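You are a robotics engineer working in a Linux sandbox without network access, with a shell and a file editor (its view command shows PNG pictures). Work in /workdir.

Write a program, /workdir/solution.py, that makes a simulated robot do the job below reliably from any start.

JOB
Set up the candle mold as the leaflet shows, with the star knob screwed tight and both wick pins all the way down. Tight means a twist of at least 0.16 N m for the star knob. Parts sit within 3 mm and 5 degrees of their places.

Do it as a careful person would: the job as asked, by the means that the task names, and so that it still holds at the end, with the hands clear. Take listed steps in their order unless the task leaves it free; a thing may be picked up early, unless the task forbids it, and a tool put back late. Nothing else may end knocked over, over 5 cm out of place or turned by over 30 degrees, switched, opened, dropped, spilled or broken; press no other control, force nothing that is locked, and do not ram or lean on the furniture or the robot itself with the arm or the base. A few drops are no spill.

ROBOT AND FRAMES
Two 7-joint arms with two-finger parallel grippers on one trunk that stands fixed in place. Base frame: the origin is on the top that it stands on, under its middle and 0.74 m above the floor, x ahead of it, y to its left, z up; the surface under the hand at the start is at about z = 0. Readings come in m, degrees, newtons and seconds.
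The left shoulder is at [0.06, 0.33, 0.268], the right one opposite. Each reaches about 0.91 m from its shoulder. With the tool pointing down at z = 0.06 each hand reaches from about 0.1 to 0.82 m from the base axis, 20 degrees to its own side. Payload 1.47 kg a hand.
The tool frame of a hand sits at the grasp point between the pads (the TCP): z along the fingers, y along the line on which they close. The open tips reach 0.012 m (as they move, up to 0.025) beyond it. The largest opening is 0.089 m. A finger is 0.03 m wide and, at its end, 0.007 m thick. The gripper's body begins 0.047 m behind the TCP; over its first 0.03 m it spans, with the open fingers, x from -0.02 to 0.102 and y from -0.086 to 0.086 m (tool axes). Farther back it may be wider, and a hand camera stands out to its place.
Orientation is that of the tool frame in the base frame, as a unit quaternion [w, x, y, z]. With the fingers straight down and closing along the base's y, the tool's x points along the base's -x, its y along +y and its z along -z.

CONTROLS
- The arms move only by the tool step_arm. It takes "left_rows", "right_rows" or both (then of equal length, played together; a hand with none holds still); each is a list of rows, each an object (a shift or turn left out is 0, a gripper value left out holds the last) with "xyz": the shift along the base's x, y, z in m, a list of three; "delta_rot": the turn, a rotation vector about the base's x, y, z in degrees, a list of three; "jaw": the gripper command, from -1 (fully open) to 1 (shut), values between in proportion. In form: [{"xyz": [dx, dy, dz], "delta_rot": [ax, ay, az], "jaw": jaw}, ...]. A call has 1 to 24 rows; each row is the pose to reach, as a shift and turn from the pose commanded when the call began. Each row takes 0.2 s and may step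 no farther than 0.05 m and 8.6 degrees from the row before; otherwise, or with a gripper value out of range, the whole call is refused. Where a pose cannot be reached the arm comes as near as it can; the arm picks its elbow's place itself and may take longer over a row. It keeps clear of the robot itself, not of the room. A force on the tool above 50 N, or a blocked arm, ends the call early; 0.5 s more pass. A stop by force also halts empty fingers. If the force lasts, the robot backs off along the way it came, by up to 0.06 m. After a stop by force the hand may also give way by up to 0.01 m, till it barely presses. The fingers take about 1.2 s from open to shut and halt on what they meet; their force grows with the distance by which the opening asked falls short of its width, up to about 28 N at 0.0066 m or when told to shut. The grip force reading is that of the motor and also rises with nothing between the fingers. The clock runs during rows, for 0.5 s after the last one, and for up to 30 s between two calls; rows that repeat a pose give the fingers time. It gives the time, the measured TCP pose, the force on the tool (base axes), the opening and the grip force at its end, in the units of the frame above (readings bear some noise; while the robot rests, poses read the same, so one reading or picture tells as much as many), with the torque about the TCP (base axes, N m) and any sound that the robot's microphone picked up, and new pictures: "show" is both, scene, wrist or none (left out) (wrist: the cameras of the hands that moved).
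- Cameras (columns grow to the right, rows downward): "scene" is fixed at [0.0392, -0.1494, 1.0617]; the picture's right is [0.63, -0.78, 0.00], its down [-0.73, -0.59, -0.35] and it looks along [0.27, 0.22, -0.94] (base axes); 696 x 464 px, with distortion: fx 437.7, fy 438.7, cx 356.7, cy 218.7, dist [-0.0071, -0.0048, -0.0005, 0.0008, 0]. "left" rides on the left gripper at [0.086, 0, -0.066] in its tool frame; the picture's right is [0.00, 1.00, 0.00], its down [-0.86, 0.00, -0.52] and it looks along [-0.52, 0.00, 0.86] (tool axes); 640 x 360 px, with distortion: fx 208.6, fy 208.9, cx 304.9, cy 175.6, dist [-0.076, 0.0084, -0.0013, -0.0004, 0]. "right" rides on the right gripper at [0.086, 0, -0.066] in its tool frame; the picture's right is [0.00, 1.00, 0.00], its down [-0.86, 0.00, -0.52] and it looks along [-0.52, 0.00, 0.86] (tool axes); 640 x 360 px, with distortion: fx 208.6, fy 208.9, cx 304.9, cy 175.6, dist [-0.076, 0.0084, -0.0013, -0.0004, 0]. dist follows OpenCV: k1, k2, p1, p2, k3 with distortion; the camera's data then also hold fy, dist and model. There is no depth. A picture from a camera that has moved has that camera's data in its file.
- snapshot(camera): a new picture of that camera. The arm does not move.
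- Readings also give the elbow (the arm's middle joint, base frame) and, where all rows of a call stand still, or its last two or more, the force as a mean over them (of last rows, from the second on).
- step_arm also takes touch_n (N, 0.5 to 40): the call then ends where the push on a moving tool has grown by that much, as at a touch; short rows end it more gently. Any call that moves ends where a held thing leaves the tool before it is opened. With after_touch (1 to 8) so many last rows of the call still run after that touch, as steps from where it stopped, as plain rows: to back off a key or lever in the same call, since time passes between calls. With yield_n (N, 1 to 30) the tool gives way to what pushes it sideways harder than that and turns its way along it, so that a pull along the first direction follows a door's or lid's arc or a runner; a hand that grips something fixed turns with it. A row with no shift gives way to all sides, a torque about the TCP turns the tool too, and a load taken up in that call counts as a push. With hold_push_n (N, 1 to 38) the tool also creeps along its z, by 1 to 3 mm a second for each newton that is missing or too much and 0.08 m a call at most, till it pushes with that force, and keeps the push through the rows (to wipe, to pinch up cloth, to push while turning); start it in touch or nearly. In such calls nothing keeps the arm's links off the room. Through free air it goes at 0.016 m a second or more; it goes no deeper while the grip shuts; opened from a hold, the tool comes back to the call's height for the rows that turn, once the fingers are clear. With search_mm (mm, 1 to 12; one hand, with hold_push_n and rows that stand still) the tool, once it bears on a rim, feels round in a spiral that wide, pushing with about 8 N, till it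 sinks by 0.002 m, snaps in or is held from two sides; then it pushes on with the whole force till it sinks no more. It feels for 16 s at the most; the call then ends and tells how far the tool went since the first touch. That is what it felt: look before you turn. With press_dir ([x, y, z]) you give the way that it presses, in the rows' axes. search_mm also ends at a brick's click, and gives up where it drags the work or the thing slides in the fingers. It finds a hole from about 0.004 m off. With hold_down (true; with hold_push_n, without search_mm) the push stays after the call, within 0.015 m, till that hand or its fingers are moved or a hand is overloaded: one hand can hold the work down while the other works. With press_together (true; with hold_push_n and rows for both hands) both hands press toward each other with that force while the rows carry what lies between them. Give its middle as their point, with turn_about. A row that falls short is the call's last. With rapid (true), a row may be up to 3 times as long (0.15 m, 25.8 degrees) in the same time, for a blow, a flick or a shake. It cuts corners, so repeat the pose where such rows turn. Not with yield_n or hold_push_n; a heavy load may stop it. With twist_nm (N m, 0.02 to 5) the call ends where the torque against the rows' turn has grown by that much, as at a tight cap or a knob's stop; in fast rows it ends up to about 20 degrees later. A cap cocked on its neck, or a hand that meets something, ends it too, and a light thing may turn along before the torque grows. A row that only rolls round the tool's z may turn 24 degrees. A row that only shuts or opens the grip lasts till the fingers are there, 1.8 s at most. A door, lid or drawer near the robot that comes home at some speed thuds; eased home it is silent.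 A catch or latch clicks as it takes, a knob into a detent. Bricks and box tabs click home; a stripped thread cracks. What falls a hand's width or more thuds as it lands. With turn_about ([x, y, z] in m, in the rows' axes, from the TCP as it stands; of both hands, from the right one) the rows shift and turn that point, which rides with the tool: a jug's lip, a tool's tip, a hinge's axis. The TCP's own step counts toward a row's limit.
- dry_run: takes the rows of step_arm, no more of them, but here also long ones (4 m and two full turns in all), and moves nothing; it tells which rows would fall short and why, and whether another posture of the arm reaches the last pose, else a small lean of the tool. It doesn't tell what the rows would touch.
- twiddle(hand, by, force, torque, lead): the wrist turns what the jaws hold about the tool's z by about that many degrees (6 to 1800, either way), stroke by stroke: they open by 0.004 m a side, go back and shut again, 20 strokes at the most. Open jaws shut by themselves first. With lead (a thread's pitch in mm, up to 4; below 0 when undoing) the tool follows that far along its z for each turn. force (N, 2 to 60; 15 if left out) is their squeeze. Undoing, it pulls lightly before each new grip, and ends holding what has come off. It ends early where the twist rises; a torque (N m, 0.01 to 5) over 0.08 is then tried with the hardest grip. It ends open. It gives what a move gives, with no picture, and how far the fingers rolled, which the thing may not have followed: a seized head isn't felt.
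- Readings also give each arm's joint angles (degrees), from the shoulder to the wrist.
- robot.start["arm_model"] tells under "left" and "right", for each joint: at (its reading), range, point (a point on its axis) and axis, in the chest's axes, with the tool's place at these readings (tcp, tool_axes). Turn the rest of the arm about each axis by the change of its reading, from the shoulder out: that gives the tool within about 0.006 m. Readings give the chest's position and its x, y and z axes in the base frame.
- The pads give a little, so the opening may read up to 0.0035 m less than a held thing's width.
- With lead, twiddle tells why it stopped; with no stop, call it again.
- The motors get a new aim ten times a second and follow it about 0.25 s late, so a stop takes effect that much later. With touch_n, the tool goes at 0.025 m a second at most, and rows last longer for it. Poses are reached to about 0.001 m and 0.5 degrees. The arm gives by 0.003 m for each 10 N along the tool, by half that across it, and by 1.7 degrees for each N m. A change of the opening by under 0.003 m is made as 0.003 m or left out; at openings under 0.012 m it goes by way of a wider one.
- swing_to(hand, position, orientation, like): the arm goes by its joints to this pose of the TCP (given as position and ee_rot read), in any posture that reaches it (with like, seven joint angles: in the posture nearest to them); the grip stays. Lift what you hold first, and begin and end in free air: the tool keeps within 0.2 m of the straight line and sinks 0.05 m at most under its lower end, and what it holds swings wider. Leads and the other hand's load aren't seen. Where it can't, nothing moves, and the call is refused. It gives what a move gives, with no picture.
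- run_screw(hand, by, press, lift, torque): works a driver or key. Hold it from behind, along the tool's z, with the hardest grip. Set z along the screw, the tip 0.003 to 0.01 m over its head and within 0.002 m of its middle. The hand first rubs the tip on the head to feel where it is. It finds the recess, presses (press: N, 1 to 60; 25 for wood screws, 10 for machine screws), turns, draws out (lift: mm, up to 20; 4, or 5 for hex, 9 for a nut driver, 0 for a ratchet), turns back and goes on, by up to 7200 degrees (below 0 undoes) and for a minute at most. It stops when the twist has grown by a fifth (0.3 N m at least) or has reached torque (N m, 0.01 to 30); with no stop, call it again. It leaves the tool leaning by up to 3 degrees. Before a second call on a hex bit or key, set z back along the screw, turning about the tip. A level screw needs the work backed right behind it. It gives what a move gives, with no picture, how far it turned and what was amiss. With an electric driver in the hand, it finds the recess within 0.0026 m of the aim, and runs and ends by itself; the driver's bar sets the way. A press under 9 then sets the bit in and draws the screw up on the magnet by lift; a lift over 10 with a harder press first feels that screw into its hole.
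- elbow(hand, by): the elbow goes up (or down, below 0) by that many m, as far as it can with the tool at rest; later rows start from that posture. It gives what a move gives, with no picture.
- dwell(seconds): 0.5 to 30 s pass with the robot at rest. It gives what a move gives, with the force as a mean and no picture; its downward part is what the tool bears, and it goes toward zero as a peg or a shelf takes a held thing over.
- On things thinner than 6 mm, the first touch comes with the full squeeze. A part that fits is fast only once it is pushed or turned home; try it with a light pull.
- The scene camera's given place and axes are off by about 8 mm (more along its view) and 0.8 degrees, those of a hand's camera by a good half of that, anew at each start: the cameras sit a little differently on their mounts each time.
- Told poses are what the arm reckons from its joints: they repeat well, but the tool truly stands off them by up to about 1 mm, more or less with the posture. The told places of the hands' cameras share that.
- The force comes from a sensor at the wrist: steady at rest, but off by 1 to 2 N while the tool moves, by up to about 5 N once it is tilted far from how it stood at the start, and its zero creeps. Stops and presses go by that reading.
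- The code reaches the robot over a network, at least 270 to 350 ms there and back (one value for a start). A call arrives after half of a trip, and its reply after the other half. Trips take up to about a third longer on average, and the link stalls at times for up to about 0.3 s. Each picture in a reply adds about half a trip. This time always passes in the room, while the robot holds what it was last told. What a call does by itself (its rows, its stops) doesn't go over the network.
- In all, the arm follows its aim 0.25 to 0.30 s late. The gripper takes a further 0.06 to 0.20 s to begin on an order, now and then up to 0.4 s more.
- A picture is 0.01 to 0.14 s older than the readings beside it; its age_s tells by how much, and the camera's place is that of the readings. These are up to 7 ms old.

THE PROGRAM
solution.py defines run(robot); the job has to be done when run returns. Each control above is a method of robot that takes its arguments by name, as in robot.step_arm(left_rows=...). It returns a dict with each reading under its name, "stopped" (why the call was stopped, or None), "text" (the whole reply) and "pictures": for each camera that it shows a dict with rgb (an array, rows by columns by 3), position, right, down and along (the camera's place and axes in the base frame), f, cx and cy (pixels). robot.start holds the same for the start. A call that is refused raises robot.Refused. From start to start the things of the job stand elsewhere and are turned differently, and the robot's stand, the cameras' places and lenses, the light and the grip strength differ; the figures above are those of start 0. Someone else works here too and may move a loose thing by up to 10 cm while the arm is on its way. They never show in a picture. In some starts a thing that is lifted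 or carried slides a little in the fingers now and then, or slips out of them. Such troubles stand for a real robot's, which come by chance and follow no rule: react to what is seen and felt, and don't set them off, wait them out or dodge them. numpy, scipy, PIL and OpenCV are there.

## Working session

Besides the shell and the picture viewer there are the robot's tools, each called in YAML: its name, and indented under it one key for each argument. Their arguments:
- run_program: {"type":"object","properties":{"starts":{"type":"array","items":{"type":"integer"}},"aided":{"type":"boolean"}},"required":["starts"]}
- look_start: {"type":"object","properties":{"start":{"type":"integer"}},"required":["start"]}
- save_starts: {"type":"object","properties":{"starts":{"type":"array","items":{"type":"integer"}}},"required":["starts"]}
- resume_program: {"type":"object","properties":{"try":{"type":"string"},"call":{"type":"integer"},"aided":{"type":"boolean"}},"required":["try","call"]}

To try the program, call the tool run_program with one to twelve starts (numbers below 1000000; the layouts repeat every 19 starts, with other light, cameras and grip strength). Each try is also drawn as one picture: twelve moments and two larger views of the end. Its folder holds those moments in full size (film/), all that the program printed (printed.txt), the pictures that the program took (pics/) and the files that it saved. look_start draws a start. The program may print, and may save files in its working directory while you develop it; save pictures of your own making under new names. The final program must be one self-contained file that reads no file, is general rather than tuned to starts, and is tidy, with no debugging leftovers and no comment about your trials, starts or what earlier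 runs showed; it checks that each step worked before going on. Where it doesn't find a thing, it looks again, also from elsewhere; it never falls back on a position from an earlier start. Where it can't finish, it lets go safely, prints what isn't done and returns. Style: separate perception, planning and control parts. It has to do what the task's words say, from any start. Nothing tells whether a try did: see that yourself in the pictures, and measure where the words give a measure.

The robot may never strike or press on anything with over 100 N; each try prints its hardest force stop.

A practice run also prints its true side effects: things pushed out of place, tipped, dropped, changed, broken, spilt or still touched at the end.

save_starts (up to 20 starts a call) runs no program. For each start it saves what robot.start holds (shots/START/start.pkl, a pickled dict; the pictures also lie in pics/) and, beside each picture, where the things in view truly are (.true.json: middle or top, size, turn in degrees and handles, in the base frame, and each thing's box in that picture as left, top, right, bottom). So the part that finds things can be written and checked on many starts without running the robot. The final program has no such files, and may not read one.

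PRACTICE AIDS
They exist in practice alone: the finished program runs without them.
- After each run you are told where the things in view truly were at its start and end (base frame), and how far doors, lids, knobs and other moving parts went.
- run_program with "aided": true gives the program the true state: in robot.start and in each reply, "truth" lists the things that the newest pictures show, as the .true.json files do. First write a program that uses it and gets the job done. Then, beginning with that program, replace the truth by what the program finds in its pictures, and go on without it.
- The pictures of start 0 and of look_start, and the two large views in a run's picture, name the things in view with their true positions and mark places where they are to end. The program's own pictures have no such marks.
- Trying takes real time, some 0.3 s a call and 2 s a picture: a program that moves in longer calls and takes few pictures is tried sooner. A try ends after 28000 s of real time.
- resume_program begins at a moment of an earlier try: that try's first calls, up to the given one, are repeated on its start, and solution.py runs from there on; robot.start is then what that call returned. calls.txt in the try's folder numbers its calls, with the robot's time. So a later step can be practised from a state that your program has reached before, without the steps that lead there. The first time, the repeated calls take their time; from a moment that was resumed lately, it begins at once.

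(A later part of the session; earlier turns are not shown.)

```bash
cd /workdir/dev && cat src/25_scene.py
```

```text
@dataclass
class Patch:
    """A level area at some height, maybe with a hole, that shows a paint.

    A strict patch may be out of view, but counts heavily where it shows another paint.
    """
    height: float
    paint: str
    area: Solid
    hole: Solid = None
    strict: bool = False


@dataclass
class Sign:
    """How a thing shows from above: patches round the anchor, a point of the thing, which rests in an attitude.

    The patches are tried in the turns given, on a map with this step.
    """
    patches: list
    anchor: tuple
    attitudes: list
    turns: range = range(1)
    step: float = 0.004


def blot(height, paint, around, size, gap):
    """A round or oblong patch of one paint in a band of another."""
    def area(more):
        return drum(size[0] / 2 + more, -1, 1) if len(size) == 1 else box(size[0] + 2 * more, size[1] + 2 * more, -1, 1)
    return [Patch(height, paint, area(0)), Patch(height, around, area(gap + 0.012), area(gap))]


def leaflet_patches():
    """From whichever side it is seen, the leaflet hides the mat, which shows close round its foot."""
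    foot, band = blot(0.0, "not mat", "mat", (LEAFLET_WIDTH - 0.02, LEAFLET_DEPTH - 0.02), 0.02)
    lean = np.tan(np.radians(LEAFLET_LEAN))
    sheet = [Patch(height, "not mat", box(LEAFLET_WIDTH - 0.02, 0.024, -1, 1, y=height * lean - LEAFLET_DEPTH / 2))
             for height in (0.08, 0.16, 0.24)]
    return [band] + [replace(patch, strict=True) for patch in [foot] + sheet]


def attitudes(turns=(0,), tilts=(0,), rolls=(0,)):
    return [spin("z", turn) @ spin("y", tilt) @ spin("z", roll)
            for turn, tilt, roll in itertools.product(turns, tilts, rolls)]


KIT = {"leaflet": 1, "base": 1, "board": 2, "tube": 2, "seal": 2, "pin": 2, "yoke": 1, "knob": 1}
FLAT_LYING = ("leaflet", "base", "board")
HALF_ROUND, COMPASS = range(0, 180, 6), range(0, 360, 30)
TUBE_MIDDLE = (0, 0, TUBE_LENGTH / 2)
SIGNS = {
    "leaflet": [Sign(leaflet_patches(), (0, LEAFLET_DEPTH / 2, 0), attitudes((0, 180)), range(0, 360, 5), 0.01)],
    "base": [Sign(blot(PLATE[2], "pale", "mat", PLATE[:2], 0.003), (0, 0, 0), attitudes((0, 180)), HALF_ROUND, 0.005)],
    "board": [Sign(blot(BOARD[2], "not mat", "mat", BOARD[:2], 0.003), (0, 0, 0), attitudes(), HALF_ROUND, 0.005)],
    "tube": [Sign(blot(0.09, "dark", "not dark", (0.038,), 0.003), (0, 0, TUBE_LENGTH), attitudes()),
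             Sign(blot(0.04, "not mat", "mat", (TUBE_LENGTH, 0.04), 0.006), TUBE_MIDDLE, attitudes(tilts=(90,)),
                  HALF_ROUND),
             Sign(blot(0.045, "pale", "not pale", (TUBE_LENGTH, 0.024), 0.008), TUBE_MIDDLE, attitudes(tilts=(90,)),
                  HALF_ROUND)],
    "seal": [Sign(blot(0.02, "red", "not red", (0.044,), 0.008), (0, 0, FLANGE_TOP),
                  attitudes(tilts=(0, 180)) + attitudes(COMPASS[::3], (18,))),
             Sign(blot(0.03, "red", "not red", (0.014, 0.044), 0.012), (0, 0, 0.008), attitudes((0, 180), (90,)),
                  HALF_ROUND)],
    "yoke": [Sign(blot(0.02, "yellow", "not yellow", YOKE[:2], 0.006), (0, 0, BOSS_HEIGHT),
                  list(spin("x", (0, 90, 180, 270))), HALF_ROUND)],
    "pin": [Sign(blot(0.12, "blue", "not blue", (0.014,), 0.006), (0, 0, 0.11), attitudes()),
            Sign(blot(0.012, "blue", "not blue", (0.016,), 0.006), (0, 0, 0.107), attitudes(range(0, 360, 10), (87,)))],
    "knob": [Sign(blot(0.02, "slate", "not slate", (0.028,), 0.008), (0, 0, 0.014),
                  attitudes((0, 20, 40), (0, 180)) + attitudes(COMPASS, (50, 90), (30,)))],
}
DRIFT = spread((0.001, 0.001, 0.0001), (0.03, 0.03, 1))
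SEAT_PLAY = {"seal": 0.005, "tube": 0.005, "yoke": 0.004, "pin": 0.0025}
PIN_HEIGHTS = (0.0, 0.005, 0.011, 0.018, 0.026)
TABLE_MIDDLE, TABLE_SPAN = np.array([0.5, 0.0, 0.0]), np.array([0.5, 0.66])


def square_grid(span, step):
    """Points in rows and columns, up to span (in x and y) from the origin."""
    xs, ys = (step * np.arange(-count, count + 1) for count in np.broadcast_to(span / step, 2).astype(int))
    return np.stack(np.meshgrid(xs, ys, [0.0], indexing="ij"), -1)[:, :, 0]


def paint_maps(views, points, paints, solids):
    """How well a grid of points matches each paint, the nearer views counting more; and which points show."""
    known, matches = np.zeros(points.shape[:2]), {paint: 0 for paint in paints}
    for view in views:
        seen = view.sees(points.reshape(-1, 3), solids).reshape(known.shape)
        weight = seen / ((points - view.camera[:3, 3]) ** 2).sum(2)
        colours = view.colours(view.pixels(points))
        known += weight
        for paint in matches:
            matches[paint] += weight * paint_match(paint, colours)
    return {paint: np.float32(match / (known + 1e-6)) for paint, match in matches.items()}, np.float32(known > 0)


def sightings(views, sign, solids, middle, span):
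    """Places within span of the middle where the views show a sign, best first: (pose, how well it matches)."""
    size = max(np.linalg.norm(np.abs(patch.area.pose[:2, 3]) + patch.area.half[:2]) for patch in sign.patches)
    places, cells = middle * (1, 1, 0) + square_grid(span, sign.step), square_grid(size, sign.step)
    scores = np.ones((len(sign.turns),) + places.shape[:2], np.float32)
    for height in {patch.height for patch in sign.patches}:
        patches = [patch for patch in sign.patches if patch.height == height]
        matches, known = paint_maps(views, places + height * UP, [patch.paint for patch in patches], solids)
        for (score, turn), patch in itertools.product(zip(scores, sign.turns), patches):
            turned = carry(spin("z", -turn), cells)
            mask = (patch.area.distance(turned) < 0) & (patch.hole.distance(turned) > 0 if patch.hole else True)
            match, seen = (cv2.filter2D(values, -1, np.float32(mask / mask.sum()), borderType=cv2.BORDER_CONSTANT)
                           for values in (matches[patch.paint], known))
            share = (match + 1 - seen) ** 5 if patch.strict else match / np.maximum(seen, 0.7)
            score *= np.clip(share, 0, 1) ** (2 / len(sign.patches))
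    best = scores.max(0)
    while best.max() > 0.12:
        row, column = np.unravel_index(best.argmax(), best.shape)
        place = places[row, column]
        yield shift(*place) @ spin("z", sign.turns[scores[:, row, column].argmax()]), float(best[row, column])
        best[np.linalg.norm(places - place, axis=2) < 0.02 + size / 4] = 0


class Scene:
    """What is known of the table and the things on it."""

    def __init__(self, columns):
        self.things = []
        self.robot = MAST + columns
        self.outline = self.spots = self.bare_spots = None
        self.calibrated = False
        self.held = None
        self.last_fitted = []

    def of_kind(self, kind):
        return [thing for thing in self.things if thing.kind == kind]

    def missing(self, kind):
        return KIT[kind] - sum(member == kind for thing in self.things for member, _ in thing.members())

    def solids(self, without=None):
        return self.robot + [solid for thing in self.things if thing is not without for solid in thing.solids()]

    def map_table(self, views):
        """Finds the outline of the mat, spots all over it, and those with bare mat all round."""
        places = TABLE_MIDDLE + square_grid(TABLE_SPAN, 0.005)
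        matches, _ = paint_maps(views, places, ["mat"], self.robot)
        mat = cv2.medianBlur(np.uint8(matches["mat"] > 0.5), 5)
        count, labels, stats, _ = cv2.connectedComponentsWithStats(mat)
        if count < 2:
            raise Trouble("the mat is not in view")
        areas = stats[1:, cv2.CC_STAT_AREA]
        mat = np.isin(labels, 1 + np.flatnonzero(areas > 0.15 * areas.max()))
        self.outline = cv2.convexHull(np.float32(places[mat][:, :2]))
        self.spots = np.array([spot for spot in places[::2, ::2].reshape(-1, 3) if self.on_table(spot)])
        self.bare_spots = places[::4, ::4][cv2.erode(np.uint8(mat), np.ones((15, 15)))[::4, ::4] > 0]

    def on_table(self, point):
        return cv2.pointPolygonTest(self.outline, point[:2].tolist(), False) > 0

    def floor_under(self, points, margin=0.0):
        """The height of the mat, a board or the base plate under each point; they count as wider by the margin."""
        floor = np.zeros(len(points))
        for thing in self.of_kind("board") + self.of_kind("base"):
            plate = thing.solids()[0]
            floor[plate.distance(points * (1, 1, 0) + plate.half[2] * UP) < margin] = 2 * plate.half[2]
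        return floor

    def odds_of(self, guess):
        """How likely a pose is before looking: most parts stand upright, and none floats or cuts into a board."""
        if guess.kind in FLAT_LYING:
            return 1.0
        points = guess.points()
        sunk, lifted = ((points[:, 2] - self.floor_under(points, margin)).min() for margin in (-0.002, 0.002))
        odds = np.interp(guess.tilt, (1.5, 3, 120, 150), (1.0, 0.9, 0.9, 0.8))
        return odds * (0.6 if sunk < -0.004 or lifted > 0.004 else 1.0)

    def resting(self, kind, pose):
        """Guesses at a thing, with the doubt of a first sighting: the pose at each height at which it could rest."""
        guess = Thing(kind, pose, spread((0.012, 0.012, 0.0003), (0.1, 0.1, 7)))
        heights = set(self.floor_under(pose[:3, 3] + ring(0.012, 8)))
        if kind in FLAT_LYING:
            heights = {0.0}
        elif kind == "pin" and guess.tilt < 1:
            heights, guess.doubt = {PIN_IN_HOLDER}, spread((0.012, 0.012, 0.0003), 0.3)
        elif guess.tilt >= 1:
            points, guess.doubt = guess.points(), spread((0.012, 0.012, 0.002), 7)
            heights = {round(pose[2, 3] + (floor - points[:, 2]).max(), 3)
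                       for floor in (min(heights), self.floor_under(points))}
        return [Thing(kind, moved(pose, (height - pose[2, 3]) * UP), guess.doubt) for height in heights]

    def best_leaflet(self, guesses, views):
        """Fits each guess to all views at once; its merit tells how much of the hidden mat it accounts for."""
        hidden, explained = 1.0, np.zeros(len(guesses))
        for guess in guesses:
            fit([guess], views, [], (14, 8, 5, 3, 2))
        for view in views:
            spots = self.spots[view.sees(self.spots, self.robot)]
            if len(spots):
                votes = 1 - 3 * paint_match("mat", view.colours(view.pixels(spots)[None])[0])
                hidden += np.maximum(votes, 0).sum()
                explained += [votes @ (sheet.blocks(view.camera[:3, 3], spots) | foot.blocks(view.camera[:3, 3], spots))
                              for sheet, foot, *_ in (guess.solids() for guess in guesses)]
        return 2 * explained.max() / hidden, guesses[explained.argmax()]

    def best_guess(self, guesses, views, without):
        """Fits each guess to the nearest views that show it; returns the best one's merit and that guess."""
        if guesses[0].kind == "leaflet":
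            return self.best_leaflet(guesses, views)
        points, solids = guesses[0].points()[::7] + 0.002 * UP, self.solids(without)
        worth = [view.sees(points, solids).mean() ** 2 / np.linalg.norm(view.camera[:3, 3] - points.mean(0))
                 for view in views]
        views = [views[i] for i in np.argsort(worth)[::-1][:3 if self.calibrated else 1] if worth[i] > 0]
        others = [thing for thing in self.things if thing is not without]
        for used, reaches, keep in ((views[:1], (8, 4), 5), (views, (4, 3, 2), 1)):
            merits = []
            for guess in guesses:
                doubt = guess.doubt
                (share, shown), = fit([guess], used, others, reaches)
                striped = sum(ramp(stripes(view, guess, solids), 0.12, 0.25) / len(used) for view in used)
                merits.append(self.odds_of(guess) * share * ramp(shown, 0, 20) * (1 - striped / 2))
                guess.doubt = guess.doubt if keep == 1 else doubt
            guesses = [guesses[i] for i in np.argsort(merits)[::-1][:keep]]
        return max(merits), guesses[0]

    def candidates(self, kind, count, overviews, views, old=None):
        """The likeliest new things of a kind, best first, with their merits; near an old one, if that is given."""
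        middle, span = (old.middle, 0.11 + old.size / 2) if old else (TABLE_MIDDLE, TABLE_SPAN)
        found = []
        for sign in SIGNS[kind]:
            on_table = ((place, match) for place, match in sightings(overviews, sign, self.solids(old), middle, span)
                        if self.on_table(place[:3, 3]))
            first = 0
            for place, match in itertools.islice(on_table, count + 2):
                first = max(first, match)
                if match < 0.35 * first:
                    break
                poses = [place @ attitude for attitude in sign.attitudes]
                guesses = [guess for pose in poses
                           for guess in self.resting(kind, moved(pose, -pose[:3, :3] @ sign.anchor * (1, 1, 0)))]
                for guess in guesses if kind == "base" else ():
                    guess.fitted = old.fitted if old else self.last_fitted
                merit, guess = self.best_guess(guesses, views, old)
                found.append((merit + match, merit, guess))
        for total, merit, guess in sorted(found, key=lambda entry: -entry[0]):
            gaps = [np.linalg.norm(guess.middle - Thing(kind, pose).middle)
                    for thing in self.things if thing is not old for member, pose in thing.members() if member == kind]
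            if merit > 0.15 and total > 0.85 and min(gaps, default=1) > (0.16 if kind == "board" else 0.03):
                yield merit, guess

    def discover(self, overviews, views, kinds=tuple(KIT)):
        """Looks all over the table for the things that are missing, and adds those that it finds."""
        for kind in kinds:
            count = self.missing(kind)
            for _, thing in itertools.islice(self.candidates(kind, count, overviews, views), count):
                self.things.append(thing)
                if kind == "pin" and thing.tilt < 10:
                    self.things.append(Thing("holder", shift(*thing.pose[:2, 3])))

    def calibrate(self, mount, views):
        """Corrects a camera's mount from views of the same things; returns whether all views agree on the base."""
        marks = [thing for thing in self.things if thing.kind not in ("leaflet", "holder") and thing.tilt < 1]
        for mark in marks:
            mark.doubt = spread((0.01, 0.01, 0.0003), (0.1, 0.1, 5))
        fit(marks, views, self.things, (14, 9, 6, 4, 3, 2, 2), [mount])
        base = self.of_kind("base")[0]
        checks = [fit([Thing("base", base.pose, base.doubt)], [view], [], (2,))[0] for view in views]
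        return all(share > 0.35 for share, shown in checks if shown > 100)

    def shows(self, thing, view):
        """Whether enough of a thing is in view to tell if it is there."""
        points = np.vstack([solid.surface() for solid in thing.solids()]) * (1, 1, 0.95) + 0.002 * UP
        return view.sees(points, self.solids(thing)).mean() > 0.5

    def follow(self, thing, view, old):
        """Fits a new guess at the old thing to one view; returns its confirmed share and that guess."""
        guess = Thing(thing.kind, thing.pose, thing.doubt + DRIFT, thing.fitted)
        if thing.kind in FLAT_LYING:
            guess.pose, guess.doubt = shift(*thing.pose[:2, 3]) @ spin("z", heading(thing.pose)), 9 * DRIFT
        (share, _), = fit([guess], [view], [other for other in self.things if other is not old], (5, 3, 2))
        return share, guess

    def refind(self, thing, views):
        """A thing near its known pose or, if that matches better, what the newest view shows round there."""
        known = Thing(thing.kind, thing.pose, thing.doubt + 9 * DRIFT, thing.fitted)
        merit, known = self.best_guess([known], views, thing)
        options = [(merit / self.odds_of(known) ** 0.7, known)]
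        options += itertools.islice(self.candidates(thing.kind, 1, views[-1:], views, thing), 1)
        return max(options, key=lambda option: option[0])[1]

    def update(self, views, focus, target=None):
        """Checks the things near the focus, and most closely the target, in the newest view.

        A target that is gone is taken off the list; a neighbour stays where it was unless it clearly shows
        elsewhere. Returns how far any of them has moved.
        """
        view, farthest = views[-1], 0.0
        for thing in sorted(self.things, key=lambda thing: thing is not target):
            if thing is not target and (thing is self.held or thing.kind == "holder" or not self.shows(thing, view)
                                        or np.linalg.norm((thing.middle - focus)[:2]) > 0.22):
                continue
            closely = thing is target and thing.kind != "base"
            share, guess = self.follow(self.refind(thing, views) if closely else thing, view, thing)
            if share < 0.35:
                anew = self.follow(self.refind(thing, [view]), view, thing)
                share, guess = anew if anew[0] > share + 0.1 else (share, guess)
            gap = thing.gap_to(guess.pose) / (3 if thing.kind in ("leaflet", "board") else 1)
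            if share > (0.25 if thing is target or gap < 0.004 else 0.45):
                farthest = max(farthest, gap)
                thing.pose, thing.doubt = guess.pose, guess.doubt
            elif thing is target:
                self.lose(thing)
                return np.inf
        return farthest

    def lose(self, thing):
        self.things.remove(thing)
        if thing.kind == "base":
            self.last_fitted = thing.fitted

    def measure_held(self, view, tool, opening):
        """Fits the held part; it is taken to have slid or swivelled between the pads only where that fits better."""
        part, others = self.held, [thing for thing in self.things if thing is not self.held]
        pads, place, fits = tool @ shift(z=0.015), invert(tool) @ part.pose, []
        narrowing = min(opening / (2 * FLANGE_RADIUS), 1.0) if part.kind == "seal" else 1.0
        squash = invert(place) @ np.diag([1.0, narrowing, 1.0, 1.0]) @ place
        for slide, swivel, reaches, odds in ((0.0002, 0.2, (4, 2), 1.0), (0.003, 0.4, (8, 4, 2), 0.9),
                                             (0.003, 4.0, (8, 4, 2), 0.8), (0.012, 12.0, (18, 10, 5, 3, 2), 0.7)):
            doubt = spread_about(pads, (slide / 12, 0.001, 0), (0.4, swivel, 0.4), part.middle)
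            guess = Thing(part.kind, part.pose @ squash, doubt + spread((0.0001, 0.0001, slide), 0))
            (share, _), = fit([guess], [view], others, reaches)
            fits.append((odds * share, guess.pose @ np.linalg.inv(squash)))
        merit, pose = max(fits, key=lambda entry: entry[0])
        if merit > 0.2:
            part.pose = pose
        return merit > 0.2

    def measure_on(self, mold, part, view, doubt, heights=(0.0,)):
        """Fits a part on the mold by itself, from some heights over its seat; returns the best share and pose."""
        rest = Thing("base", mold.pose, fitted=[other for other in mold.fitted if other is not part])
        others, fits = [thing for thing in self.things if thing is not mold] + [rest], []
        for height in heights:
            guess = Thing(part.kind, moved(mold.pose @ part.pose, height * UP), doubt)
            (share, shown), = fit([guess], [view], others, (6, 3, 2))
            fits.append((share * ramp(shown, 0, 20), guess.pose))
        return max(fits, key=lambda entry: entry[0])

    def pin_seat(self, mold, end, view):
        """A pin's seat at one end of the mold, under the hole of the yoke as that really lies."""
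        seat = mold.pose @ seat_of("pin", end)
        yoke = next(part for part in mold.fitted if part.kind == "yoke")
        share, pose = self.measure_on(mold, yoke, view, spread((0.001, 0.001, 0.0003), 0.6))
        if share > 0.5:
            holes = carry(pose, [(-CAVITY_X, 0, YOKE[2]), (CAVITY_X, 0, YOKE[2])])
            seat[:2, 3] = holes[np.linalg.norm(holes - seat[:3, 3], axis=1).argmin(), :2]
        return seat

    def seat(self, part, end, view):
        """Counts a part as fitted if the view shows it in its seat; otherwise it is a loose part again."""
        mold = self.of_kind("base")[0]
        seat = nearest_twin(part.kind, seat_of(part.kind, end), invert(mold.pose) @ part.pose, part.kind == "knob")
        fitted = Thing(part.kind, seat)
        self.things.remove(part)
        mold.fitted.append(fitted)
        self.update([view], mold.middle, mold)
        if part.kind == "pin":
            share, pose = self.measure_on(mold, fitted, view, spread((0.0005, 0.0005, 0.003), 0.3), PIN_HEIGHTS)
        else:
            share, pose = self.measure_on(mold, fitted, view, spread((0.003, 0.003, 0.001), 1.8))
        if part.kind == "knob" or share > 0.3 and fitted.gap_to(invert(mold.pose) @ pose) < SEAT_PLAY[part.kind]:
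            return True
        mold.fitted.remove(fitted)
        if share > 0.3:
            self.things.append(Thing(part.kind, pose, 9 * DRIFT))
        return False
```

```bash
cd /workdir/dev && cat src/35_grasps.py src/38_planner.py
```

```text
@dataclass(eq=False)
class Grasp:
    """A tool pose in the part's frame, the opening that holds the part, and the opening to come with."""
    pose: np.ndarray
    width: float
    pitch: float
    cost: float

    @property
    def wide(self):
        return min(self.width + 0.018, FULL_OPENING)

    @property
    def in_line(self):
        """Whether a roll of the hand turns the part about its own axis."""
        return angle_between(self.pose[:3, 2], -UP) < 4 and np.linalg.norm(invert(self.pose)[:2, 3]) < 0.003


def pinch(width, spot, pitch, across=0.0, depth=0.0, cost=0.0):
    """A grasp that closes along the y of a frame in the part, coming down its z but for the pitch.

    The frame's origin lies "depth" behind the fingertips and "across" off their middle.
    """
    pose = spot @ spin("x", 180) @ spin("y", pitch) @ shift(-across, 0, depth - tip_reach(width))
    return Grasp(pose, width, pitch, cost + 0.3 * (pitch < 0))


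def usual_grasps(kind):
    """Grasps from about the part's upper side that leave its foot free for the seat."""
    for pitch in range(-60, 61, 10):
        sine, cost = np.sin(np.radians(abs(pitch))), (abs(pitch) / 25) ** 1.5
        corner = -np.sign(pitch) * min(0.008, 0.0004 * abs(pitch))
        dip = (0.015 - abs(corner)) * sine
        if kind == "seal" and abs(pitch) <= 40:
            yield pinch(2 * FLANGE_RADIUS, shift(z=0.003 + dip), pitch, corner, cost=cost)
        elif kind == "tube":
            for grip, more in ((0.030, 0.0), (0.018, 1.0)):
                yield pinch(2 * TUBE_RADIUS, shift(z=TUBE_LENGTH - grip), pitch, corner, cost=cost + more)
        elif kind == "yoke" and abs(pitch) <= 30:
            yield pinch(YOKE[1], shift(z=0.004 + 0.015 * sine), pitch, cost=cost)
        elif kind == "knob":
            spot = shift(z=max(HUB_TOP, 0.003 + 0.015 * sine))
            yield pinch(STAR_FLATS, spot, pitch, cost=cost)
            yield pinch(2 * STAR_RADIUS, spot @ spin("z", 30), pitch, cost=cost + 1)
        elif kind == "pin":
            yield pinch(2 * HEAD_RADIUS, shift(z=HEAD_BOTTOM + 0.003 + dip), pitch, corner, cost=cost)


# Where else a part can be pinched: (width, frame in the part, least depth between the pads).
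PINCHES = {
    "seal": [(2 * FLANGE_RADIUS, shift(z=0.006), 0.001), (2 * PLUG_RADIUS, shift(z=0.013), 0.002)],
    "tube": [(2 * TUBE_RADIUS, shift(z=TUBE_LENGTH - grip), 0.004) for grip in (0.024, 0.012)],
    "yoke": [(YOKE[1], shift(x, 0, z), 0.002) for x, z in ((0.0, 0.012), (-0.055, 0.009), (0.055, 0.009))]
    + [(YOKE[2], shift(0.05, 0, 0.009) @ spin("x", turn), 0.002) for turn in (-90, 90)],
    "knob": [(STAR_FLATS, shift(z=0.017), 0.003)]
    + [(2 * STAR_RADIUS, shift(z=height) @ spin("z", 30), 0.002) for height in (0.017, 0.0135)],
    "pin": [(2 * HEAD_RADIUS, shift(z=0.107), 0.002)],
}


def other_grasps(kind, step):
    """Grasps from any side, for parts that lie awkwardly."""
    for (width, spot, depth), pitch, across in itertools.product(PINCHES[kind], range(-180, 180, step),
                                                                 (0.0, -0.009, 0.009)):
        depth += 0.003 * abs(np.sin(np.radians(pitch))) * (kind != "pin")
        yield pinch(width, spot, pitch, across, depth, 2 + abs(pitch) / 60 + 50 * abs(across) + 100 * abs(spot[0, 3]))


@dataclass
class Visit:
    """A reach to a tool pose: the first posture, the corners of the ways in and out, and the gap under the part."""
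    side: str
    joints: np.ndarray
    way_in: list
    way_out: list
    cost: float
    gap: float = 0.0


CLEAR_HEIGHT, BACK_OFF = 0.145, 0.04


def ways_up(arm, pose, first, below):
    """Ways from a tool pose, through a first shift, to where what hangs "below" the TCP is over everything."""
    near = moved(pose, first)
    home = unit((arm.shoulder - pose[:3, 3]) * (1, 1, 0))
    rise = max(CLEAR_HEIGHT + below - near[2, 3], 0.015)
    for inward in (0.0, 0.04, 0.09, 0.15, -0.05):
        yield [near, moved(near, rise * UP + inward * home)]


def hang_of(load):
    return max(0.03, -min(solid.surface()[:, 2].min() for solid in load.solids()))


def plan_visit(space, pose, opening, load, lift, joints_now, taking, roll):
    """Plans the empty way (along the fingers) and the loaded way (upward) to and from a tool pose."""
    arm = space.arm
    postures = arm.postures(pose)
    if not len(postures):
        return None
    costs = arm.strain(postures) + np.abs(postures - joints_now).max(1) / 300
    costs[(space.link_gaps(postures) < 0) | (arm.room_to_roll(postures) < roll)] = np.inf
    below = hang_of(Thing(load.kind, frame(pose[:3, :3]) @ load.pose))

    def load_passes(path):
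        """A part that is taken from right beside something only has to get steadily away from that."""
        tools = arm.tool(path[int(lift / 0.012) + 1:])
        gaps, way = space.load_gaps(tools, load), cdist(tools[:, :3, 3], tools[:1, :3, 3])
        return (gaps > taking * np.minimum(gaps[0] - 0.001 + 0.15 * way, 0)).all()

    def first_free(joints, ways, held):
        for way in ways:
            path = arm.follow(joints, way)
            if path is not None and space.path_gaps(path, opening).min() > 0 and (not held or load_passes(path)):
                return way, path[-1]
        return None

    for _ in range(4):
        best = int(np.argmin(costs))
        if not np.isfinite(costs[best]):
            break
        joints, cost = postures[best], costs[best]
        costs[np.abs(postures - joints).max(1) < 25] = np.inf
        empty = first_free(joints, ways_up(arm, pose, -BACK_OFF * pose[:3, 2], 0.03), False)
        loaded = empty and first_free(joints, ways_up(arm, pose, lift * UP, below), True)
        if loaded:
            (way_in, begin), (way_out, _) = (empty, loaded) if taking else (loaded, empty)
            return Visit(arm.side, begin, way_in[::-1] + [pose], way_out, float(cost))
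    return None


def tool_poses(space, part_poses, grasp):
    """The (cost, tool pose) pairs of a grasp at which the hand is free and maybe in reach, cheapest first."""
    poses = part_poses @ grasp.pose
    wrist = poses[:, :3, 3] - WRIST_TO_TCP[2] * poses[:, :3, 2] - space.arm.shoulder
    poses = poses[(poses[:, 2, 2] < -0.3) & (np.linalg.norm(wrist, axis=1) < 0.72)]
    if not len(poses):
        return []
    gaps = np.minimum(space.hand_gaps(poses, grasp.wide), space.hand_gaps(poses, grasp.width))
    costs = (np.maximum(0, 1 - gaps / 0.015) ** 2).sum(1) + 2 * (1 + poses[:, 2, 2]) + 3 * np.abs(poses[:, 2, 1])
    return [(costs[i], poses[i]) for i in np.argsort(costs) if gaps[i].min() > 0]


def best_visit(space, kind, part_poses, grasp, joints_now, taking, lift, roll=0.0):
    """The best of the first few visits that work with this grasp at any of the part's poses."""
    load, best, tries = Thing(kind, invert(grasp.pose)), None, 0
    for cost, pose in tool_poses(space, part_poses, grasp):
        if best is not None and (cost + 0.3 > best.cost or tries > 5):
            break
        visit = plan_visit(space, pose, grasp.wide, load, lift, joints_now, taking, roll)
        tries += visit is not None
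        if visit is not None and (best is None or visit.cost + cost < best.cost):
            visit.cost += cost
            best = visit
    return best


THREAD_START = 150.0
STOPOVER_COST, HIGHEST_COST = 1.5, 40
OPEN_PLACE = np.array([0.45, -0.2, 0.0])
ON_ITS_SIDE = spin("y", 88) @ spin("z", 30)
ON_ITS_END = list(spin("y", (50, 60, 72)))

# Places from which the left hand looks over the table, and the right one mirrored: (x, y, yaw, pitch).
LOOKOUTS = ((0.32, 0.2, 0, 15), (0.5, 0.0, -90, 15))
MORE_LOOKOUTS = ((0.4, 0.3, 90, 15), (0.55, 0.1, 0, 15), (0.4, 0.1, 160, 10))
LOOKOUT_HEIGHT = 0.38


def downward(x, y, z, yaw, pitch=0.0):
    return shift(x, y, z) @ spin("z", yaw) @ spin("x", 180) @ spin("y", pitch)


@dataclass
class Goal:
    """Where a part is to be put: into its seat, or down on the mat, turned by up to some angle, to be taken anew."""
    pose: np.ndarray
    on_mold: bool
    free_turn: float = 180.0


@dataclass
class Transfer:
    cost: float
    part: Thing
    grasp: Grasp
    take: Visit
    goal: Goal


class Planner:
    """Chooses arms, grasps and ways for the scene as it is known."""

    def __init__(self, arms, scene, joints_of):
        self.arms, self.scene, self.joints_of = arms, scene, joints_of
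        self.unseen = []
        self.setbacks = Counter()
        self.rest = {}
        for side, arm in arms.items():
            postures = arm.postures(downward(0.2, 0.6 * OUTWARD[side], 0.40, 60 * OUTWARD[side]))
            self.rest[side] = postures[arm.strain(postures).argmin()]

    def space(self, side, without=None, other_joints=None):
        """What an arm has to avoid, with the other arm at rest unless its joints are given."""
        solids = [solid for thing in self.scene.things if thing not in (without, self.scene.held)
                  for solid in thing.solids()]
        return Space(self.arms[side], solids + self.unseen, self.arms[OTHER[side]],
                     self.rest[OTHER[side]] if other_joints is None else other_joints)

    def posture(self, side, pose):
        """The easiest free posture for a tool pose, or None."""
        postures = self.arms[side].postures(pose)
        if len(postures):
            postures = postures[self.space(side).path_gaps(postures, FULL_OPENING) > 0.005]
        return postures[self.arms[side].strain(postures).argmin()] if len(postures) else None

    def high_views(self, side, lookouts):
        for x, y, yaw, pitch in lookouts:
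            yield self.posture(side, downward(x, y * OUTWARD[side], LOOKOUT_HEIGHT, yaw * OUTWARD[side], pitch))

    def round_views(self, side, middle):
        """Postures that look at a point on the table from three sides."""
        for turn in bearing(middle - self.arms[side].shoulder) + np.array([-100, 0, 100]):
            postures = (self.posture(side, downward(*middle[:2], z, turn) @ shift(-0.03)) for z in (0.2, 0.27))
            yield from itertools.islice((joints for joints in postures if joints is not None), 1)

    def put(self, side, part, grasp, goal, joints):
        """The visit that puts a held part at its goal, or None.

        The knob has to sit in line with the wrist. If the fingers are in the way, a part may be let go
        a little over the mat, and a pin a little over its seat.
        """
        screwing = goal.on_mold and part.kind == "knob"
        if screwing and not grasp.in_line:
            return None
        if goal.on_mold:
            poses = goal.pose @ twins_of(part.kind, any_turn=screwing)
        else:
            twins = frame(goal.pose[:3, :3]) @ twins_of(part.kind, 2)
            tools = twins @ grasp.pose
            poses = (shift(*goal.pose[:3, 3]) @ spin("z", np.arange(-goal.free_turn, goal.free_turn, 15))
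                     @ twins[np.argmin(np.abs(tools[:, 2, 1]) + tools[:, 2, 2])])
        space = self.space(side, part)
        for gap in (0.0, 0.008, 0.016) if part.kind == "pin" or not goal.on_mold else (0.0,):
            lift = 0.01 + (ENTRY_DEPTH[part.kind] - gap) * goal.on_mold
            visit = best_visit(space, part.kind, shift(z=0.003 + gap) @ poses, grasp, joints, False, lift,
                               THREAD_START * screwing)
            if visit:
                return replace(visit, cost=visit.cost + 200 * gap, gap=gap)
        return None

    def takes(self, part, stands_for=None, fineness=1):
        """The ways of taking a part: (least cost, part, grasp, a function that plans the visit)."""
        on_mold = any(np.linalg.norm((part.middle - mold.middle)[:2]) < 0.08 for mold in self.scene.of_kind("base"))
        lift = ENTRY_DEPTH[part.kind] + 0.01 if on_mold else 0.05 if part.kind == "pin" else 0.02
        poses = part.pose @ twins_of(part.kind, 12 / fineness)
        grasps = [*usual_grasps(part.kind), *other_grasps(part.kind, 15 // fineness)]
        return [(grasp.cost + self.setbacks[part.kind, side, grasp.pitch], stands_for or part, grasp,
                 cache(partial(best_visit, space, part.kind, poses, grasp, self.joints_of(side), True, lift)))
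                for side in SIDES for space in [self.space(side, stands_for or part)] for grasp in grasps]

    def transfer(self, takes, goal, limit):
        """The cheapest of the takes, if there is one under the limit, after which the part can be put at the goal."""
        best = None
        for cost, part, grasp, plan in sorted(takes, key=lambda take: take[0]):
            if cost + 1.5 > limit:
                break
            take = not (goal.on_mold and part.kind == "knob" and not grasp.in_line) and plan()
            put = take and cost + take.cost + 0.5 < limit and self.put(take.side, part, grasp, goal, take.joints)
            if put and cost + take.cost + put.cost < limit:
                best = Transfer(cost + take.cost + put.cost, part, grasp, take, goal)
                limit = best.cost
        return best

    def stopovers(self, part, near, attitude=np.eye(4)):
        """Goals on bare mat, apart from everything and from each other, nearest to a point first.

        A round part that is not upright there has its top toward the robot.
        """
        spots, lying = self.scene.bare_spots, Thing(part.kind, frame(attitude[:3, :3]))
        for solid in self.scene.solids(part):
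            spots = spots[solid.distance(spots + 0.005 * UP) > 0.05 + part.size / 2]
        while len(spots):
            spot = spots[np.linalg.norm(spots - near, axis=1).argmin()]
            spots = spots[np.linalg.norm(spots - spot, axis=1) > 0.07]
            turned = spin("z", bearing(-spot) - bearing(attitude[:3, 2])) @ lying.pose
            yield Goal(moved(turned, spot - lying.points()[:, 2].min() * UP), False,
                       180 if lying.tilt < 5 or part.kind == "yoke" else 45)

    def by_stopover(self, part, takes, seat, limit):
        """The cheapest transfer that stands the part where it is easily fitted from; its cost includes that."""
        best = None
        for near in ((part.middle + seat.pose[:3, 3]) / 2, OPEN_PLACE):
            for stop in itertools.islice(self.stopovers(part, near), 4):
                second = self.transfer(self.takes(Thing(part.kind, stop.pose), part), seat, min(limit - 3, 7))
                first = second and self.transfer(takes, stop, limit - second.cost - STOPOVER_COST)
                if first:
                    best = replace(first, cost=first.cost + second.cost + STOPOVER_COST)
                    limit = best.cost - 1
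        return best

    def to_open_place(self, part, takes):
        """A transfer that turns an overturned part a good way back, or else just brings it to an open place.

        A seal or knob is laid on its side. The yoke is leant on one end, so that it tips onto its bosses.
        """
        turned = ([ON_ITS_SIDE] * (part.kind in ("seal", "knob") and part.tilt > 100)
                  + ON_ITS_END * (part.kind == "yoke" and part.tilt > 60))
        for attitude in turned + [part.pose]:
            stops = (stop for stop in self.stopovers(part, OPEN_PLACE, attitude)
                     if np.linalg.norm(stop.pose[:2, 3] - part.pose[:2, 3]) > 0.06)
            for stop in itertools.islice(stops, 5):
                if transfer := self.transfer(takes, stop, HIGHEST_COST):
                    return transfer
        return None

    def fetch(self, parts, seat):
        """A transfer of one of the parts into the seat, or to a place from which that is easier."""
        for fineness in (1, 3):
            takes = {part: self.takes(part, fineness=fineness) for part in parts}
            best = self.transfer(sum(takes.values(), []), seat, HIGHEST_COST)
            for part in parts:
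                if part.kind != "pin" and (best is None or best.cost > 8):
                    best = self.by_stopover(part, takes[part], seat, best.cost if best else HIGHEST_COST) or best
            for part in parts:
                best = best or self.to_open_place(part, takes[part])
            if best:
                return best
        raise Stuck(f"no way was found to take the {parts[0].kind}")
```

```bash
cd /workdir/dev && cat src/40_control.py dbg.py x_resume.py
```

```text
# ======================================================================================================
# Control
# ======================================================================================================

def jaw_for(opening):
    return float(np.clip(1 - 2 * opening / FULL_OPENING, -1, 1))


class Hands:
    """Moves the arms and keeps their newest readings."""

    def __init__(self, robot):
        self.robot = robot
        self.state = robot.start
        self.aims = {}

    def ask(self, control, **arguments):
        try:
            return getattr(self.robot, control)(**arguments)
        except self.robot.Refused as refusal:
            raise Barred(f"{control} was refused: {refusal}") from None

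    def act(self, control, **arguments):
        """Calls a control that moves; returns why it was stopped, or None."""
        self.state, self.aims = self.ask(control, **arguments), {}
        return self.state["stopped"]

    def picture(self, side):
        return self.ask("snapshot", camera=side)["pictures"][side]

    def pose(self, side):
        w, x, y, z = self.state[side + "_ee_rot"]
        return frame(Rotation.from_quat([x, y, z, w]).as_matrix(), self.state[side + "_position"])

    def is_at(self, side, pose, distance, angle):
        way, turn = difference(self.pose(side), pose)
        return np.linalg.norm(way) < distance and np.linalg.norm(turn) < angle

    def aim(self, side):
        """The pose from which rows count: the one last commanded or, where that is not known, the measured one."""
        known = side in self.aims and self.is_at(side, self.aims[side], 0.002, 1.5)
        return self.aims[side] if known else self.pose(side)

    def joints(self, side):
        return np.array(self.state[side + "_joint angles"], float)

    def opening(self, side):
        return self.state[side + "_opening"]

    def holds(self, side, width):
        """Whether the shut fingers have something of about this width between them."""
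        return 0.75 * width < self.opening(side) < width + 0.005

    def height(self, side):
        return self.state[side + "_position"][2]

    def load(self, side):
        """The force that pulls the hand down."""
        return -self.state[side + "_contact_force"][2]

    def swing(self, arm, joints):
        pose = arm.tool(joints)
        x, y, z, w = Rotation.from_matrix(pose[:3, :3]).as_quat().tolist()
        if stopped := self.act("swing_to", hand=arm.side, position=pose[:3, 3].tolist(), orientation=[w, x, y, z],
                               like=joints.tolist()):
            raise Trouble(f"the {arm.side} arm was stopped on its way: {stopped}")
        self.aims[arm.side] = pose

    def play(self, side, poses, **options):
        """Plays one row for each pose; returns why it was stopped, or None."""
        start = self.aim(side)
        rows = [{"xyz": way.tolist(), "delta_rot": turn.tolist()}
                for way, turn in (difference(start, pose) for pose in poses)]
        stopped = self.act("step_arm", **{side + "_rows": rows}, **options)
        if not stopped and "hold_push_n" not in options:
            self.aims[side] = poses[-1]
        return stopped

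    def move(self, side, corners, step=0.04, **options):
        """Goes along straight lines through the corners."""
        corners = [self.aim(side)] + corners
        for stretch in range(13):
            poses = [pose for a, b in zip(corners, corners[1:])
                     for pose in between(a, b, min(step * 1.3 ** stretch, 0.048), 8.0)]
            if len(poses) <= 24:
                break
        return self.play(side, poses, **options)

    def go(self, side, corners, **options):
        """The same through free air, where any stop or shortfall is trouble."""
        stopped = self.move(side, corners, **options)
        if stopped or not self.is_at(side, corners[-1], 0.006, 4):
            raise Trouble(f"the {side} hand did not arrive: {stopped or 'it fell short'}")

    def lift(self, side, by, **options):
        return self.move(side, [moved(self.aim(side), by * UP)], **options)

    def sink(self, side, depth, pace):
        """Goes straight down, at this pace (m a row), till the hand touches something."""
        return self.lift(side, -depth, step=pace, touch_n=3)

    def press(self, side, newtons):
        self.play(side, [self.aim(side)] * 3, hold_push_n=newtons, press_dir=[0, 0, -1])

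    def roll(self, side, degrees, pace, **options):
        """Turns the hand about its fingers' line, clockwise as the hand sees it."""
        turns = np.linspace(0, degrees, int(np.ceil(abs(degrees) / pace)) + 1)[1:]
        rows = [{"delta_rot": (turn * self.pose(side)[:3, 2]).tolist()} for turn in turns]
        return self.act("step_arm", **{side + "_rows": rows}, **options)

    def grip(self, side, opening):
        """Drives the fingers to an opening; returns the one that they reach."""
        if abs(self.opening(side) - opening) > 0.003:
            aims = self.aims
            self.act("step_arm", **{side + "_rows": [{"jaw": jaw_for(opening)}]})
            self.aims = aims
        return self.opening(side)

    def lower(self, side, height):
        """Feels its way down toward a height of the hand; returns by how much it stays above that."""
        for _ in range(4):
            start = self.height(side)
            long_way = [(start - 0.008, 0.001), (height + 0.008, 0.004)] if start - height > 0.03 else []
            for goal, pace in long_way + [(height - 0.002, 0.001)]:
                if self.height(side) > goal and self.sink(side, self.height(side) - goal, pace):
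                    break
            touch = self.height(side)
            self.press(side, 5)
            if self.height(side) - height < 0.002 or touch - self.height(side) < 0.001:
                break
        return self.height(side) - height

    def start_thread(self, arm):
        """Turns the held knob onto the post under a light push; returns whether it then stands a light pull."""
        side = arm.side
        turn = min(float(arm.room_to_roll(self.joints(side))), 200.0)
        self.roll(side, turn, 12, hold_push_n=4, twist_nm=0.12)
        height = self.height(side)
        for _ in range(8):
            self.lift(side, 0.0008)
            if self.load(side) > 2.0:
                return True
            if self.height(side) > height + 0.002:
                break
        self.lift(side, 0.005)
        self.roll(side, -turn, 20)
        return False

    def screw_down(self, arm, height):
        """Screws the knob down; it is tight if, with the hand at this height, it stops a turn at the full twist."""
        side = arm.side
        for _ in range(6):
            if self.act("twiddle", hand=side, by=1800, lead=THREAD_PITCH_MM, torque=TIGHT_TWIST):
                if arm.room_to_roll(self.joints(side)) < 30:
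                    self.roll(side, -60, 20)
                gripped = abs(self.grip(side, 0) - STAR_FLATS) < 0.006
                stopped = self.roll(side, 24, 1, hold_push_n=8, twist_nm=TIGHT_TWIST)
                if gripped and "torque" in (stopped or "") and self.height(side) - height < 0.004:
                    return True
        return False


# ---- development only: logging
import pickle, time, traceback
LOG = open('log.txt', 'w')
def say(*a): print(*a, file=LOG, flush=True)
def r1(v, k=1000, n=1): return np.round(np.array(v, float) * k, n).tolist()
class Spy:
    def __init__(s, robot):
        s.r = robot; s.start = robot.start; s.Refused = robot.Refused; s.state = robot.start; s.n = 0; s.calls = 0; s.truth = []
    def __getattr__(s, name):
        def call(**k):
            try: o = getattr(s.r, name)(**k)
            except s.r.Refused as e: say('   REFUSED', name, e); raise
            s.calls += 1
            if 'left_position' in o: s.state = o
            if name == 'snapshot':
                s.n += 1; s.truth = o.get('truth', [])
                pickle.dump(dict(tag='', side=k['camera'], pic=o['pictures'][k['camera']], truth=s.truth, state={a: b for a, b in s.state.items() if a not in ('pictures', 'text', 'truth', 'arm_model')}), open('view%03d.pkl' % s.n, 'wb'))
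                say(f'   c{s.calls} view{s.n}')
            else:
                h = k.get('hand') or ('left' if 'left_rows' in k else 'right'); rows = k.get(h + '_rows'); d = ''
                if rows: d = f"{len(rows)}x " + ' '.join(f"{a}={r1(b) if a == 'xyz' else r1(b, 1, 2)}" for a, b in rows[-1].items() if a != 'delta_rot' or np.abs(b).max() > 0.05)
                opts = {a: b for a, b in k.items() if a not in ('hand', 'position', 'orientation', 'like', 'press_dir') and not a.endswith('_rows')}
                say(f"   c{s.calls} t{o['time_s']:.0f} {name[:5]} {h[0]} {d} {opts or ''} -> {r1(o[h + '_position'])} F{o[h + '_contact_force']} Tz{o[h + '_ft_torque'][2]} op{o[h + '_opening'] * 1000:.1f}/{o[h + '_grasp_force']:.0f} {(o['stopped'] or '')[:110]}" + (' SOUND ' + str(o.get('heard')) if o.get('heard') else ''))
            return o
        return call
def err_of(spy, thing):
    out = []
    for t in things_from_truth(spy.truth):
        if t.kind == thing.kind:
            c = carry(thing.pose, [0, 0, t.height / 2]); out.append((np.linalg.norm(c - t.centre), r1(c - t.centre), round(thing.tilt, 1), t.raw['tilt'], round((heading(thing.pose) - t.raw['yaw'] + 30) % 60 - 30, 1)))
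    return min(out)[1:] if out else None
def run(robot):
    if not robot.start.get('pictures'): robot.start['pictures'] = {h: robot.snapshot(camera=h)['pictures'][h] for h in SIDES}
    spy = Spy(robot); job = Job(spy); plans = []; t0 = time.process_time()
    def wrap(name, before=None, after=None):
        obj = job if hasattr(job, name) else job.hands if hasattr(job.hands, name) else job.planner
        f = getattr(obj, name)
        def g(*a):
            say('>>', name, before(*a) if before else '')
            try: o = f(*a)
            except Trouble as e: say('!!', name, type(e).__name__, e); raise
            if after: say('<<', name, after(o, *a))
            return o
        setattr(obj, name, g)
    def taking(t):
        plans.append(f'{t.part.kind[:2]}:{t.take.side[0]}{t.grasp.pitch}' + '*' * (not t.goal.on_mold)); return plans[-1], round(float(t.cost), 1)
    wrap('take', taking); wrap('deliver'); wrap('set_down'); wrap('search'); wrap('insert'); wrap('screw_down', None, lambda o, *a: o); wrap('fetch', None, lambda o, *a: round(time.process_time() - t0))
    wrap('lower', None, lambda o, *a: round(o * 1000, 1)); wrap('start_thread', None, lambda o, a: o); wrap('sight', None, lambda o, *a: (r1(o[:3, 3]), r1(job.hold.place[:3, 3])))
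    wrap('survey', None, lambda o: [(t.kind, r1(t.pose[:3, 3], n=0), round(t.tilt)) for t in job.scene.things])
    shares, fits, scene = {}, [], job.scene
    follow, measure_on, best_guess, plain_fit = scene.follow, scene.measure_on, scene.best_guess, fit
    def spy_follow(thing, view, old):
        o = follow(thing, view, old); shares[old] = o[0]; return o
    def spy_on(mold, part, *a):
        share, pose = measure_on(mold, part, *a); T = invert(mold.pose @ part.pose) @ pose
        say('report', part.kind, round(share, 2), r1(T[:3, 3]), round(angle_between(T[:3, 2], UP), 1)); return share, pose
    def spy_fit(things, *a):
        o = plain_fit(things, *a)
        if len(things) == 1 and scene.held and things[0].kind == scene.held.kind: fits.append(round(float(o[0][0]), 2))
        return o
    scene.follow, scene.measure_on, globals()['fit'] = spy_follow, spy_on, spy_fit
    wrap('look_at', None, lambda o, t, *a: (t.kind, err_of(spy, t), round(float(shares.get(t, -1)), 2)))
    wrap('check_hold', None, lambda o, v: (err_of(spy, job.scene.held), fits[-4:]))
    if 'prepare' in globals(): prepare(job, spy)
    try:
        job.assemble(); job.finish()
    except Exception:
        traceback.print_exc(file=LOG); LOG.flush(); raise
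    print(' '.join(plans), 'cpu', round(time.process_time() - t0))

def prepare(job, spy):
    job.scene.last_fitted = [Thing(k, seat_of(k, e)) for k, e in STEPS[:4]]
    del STEPS[5:]
```

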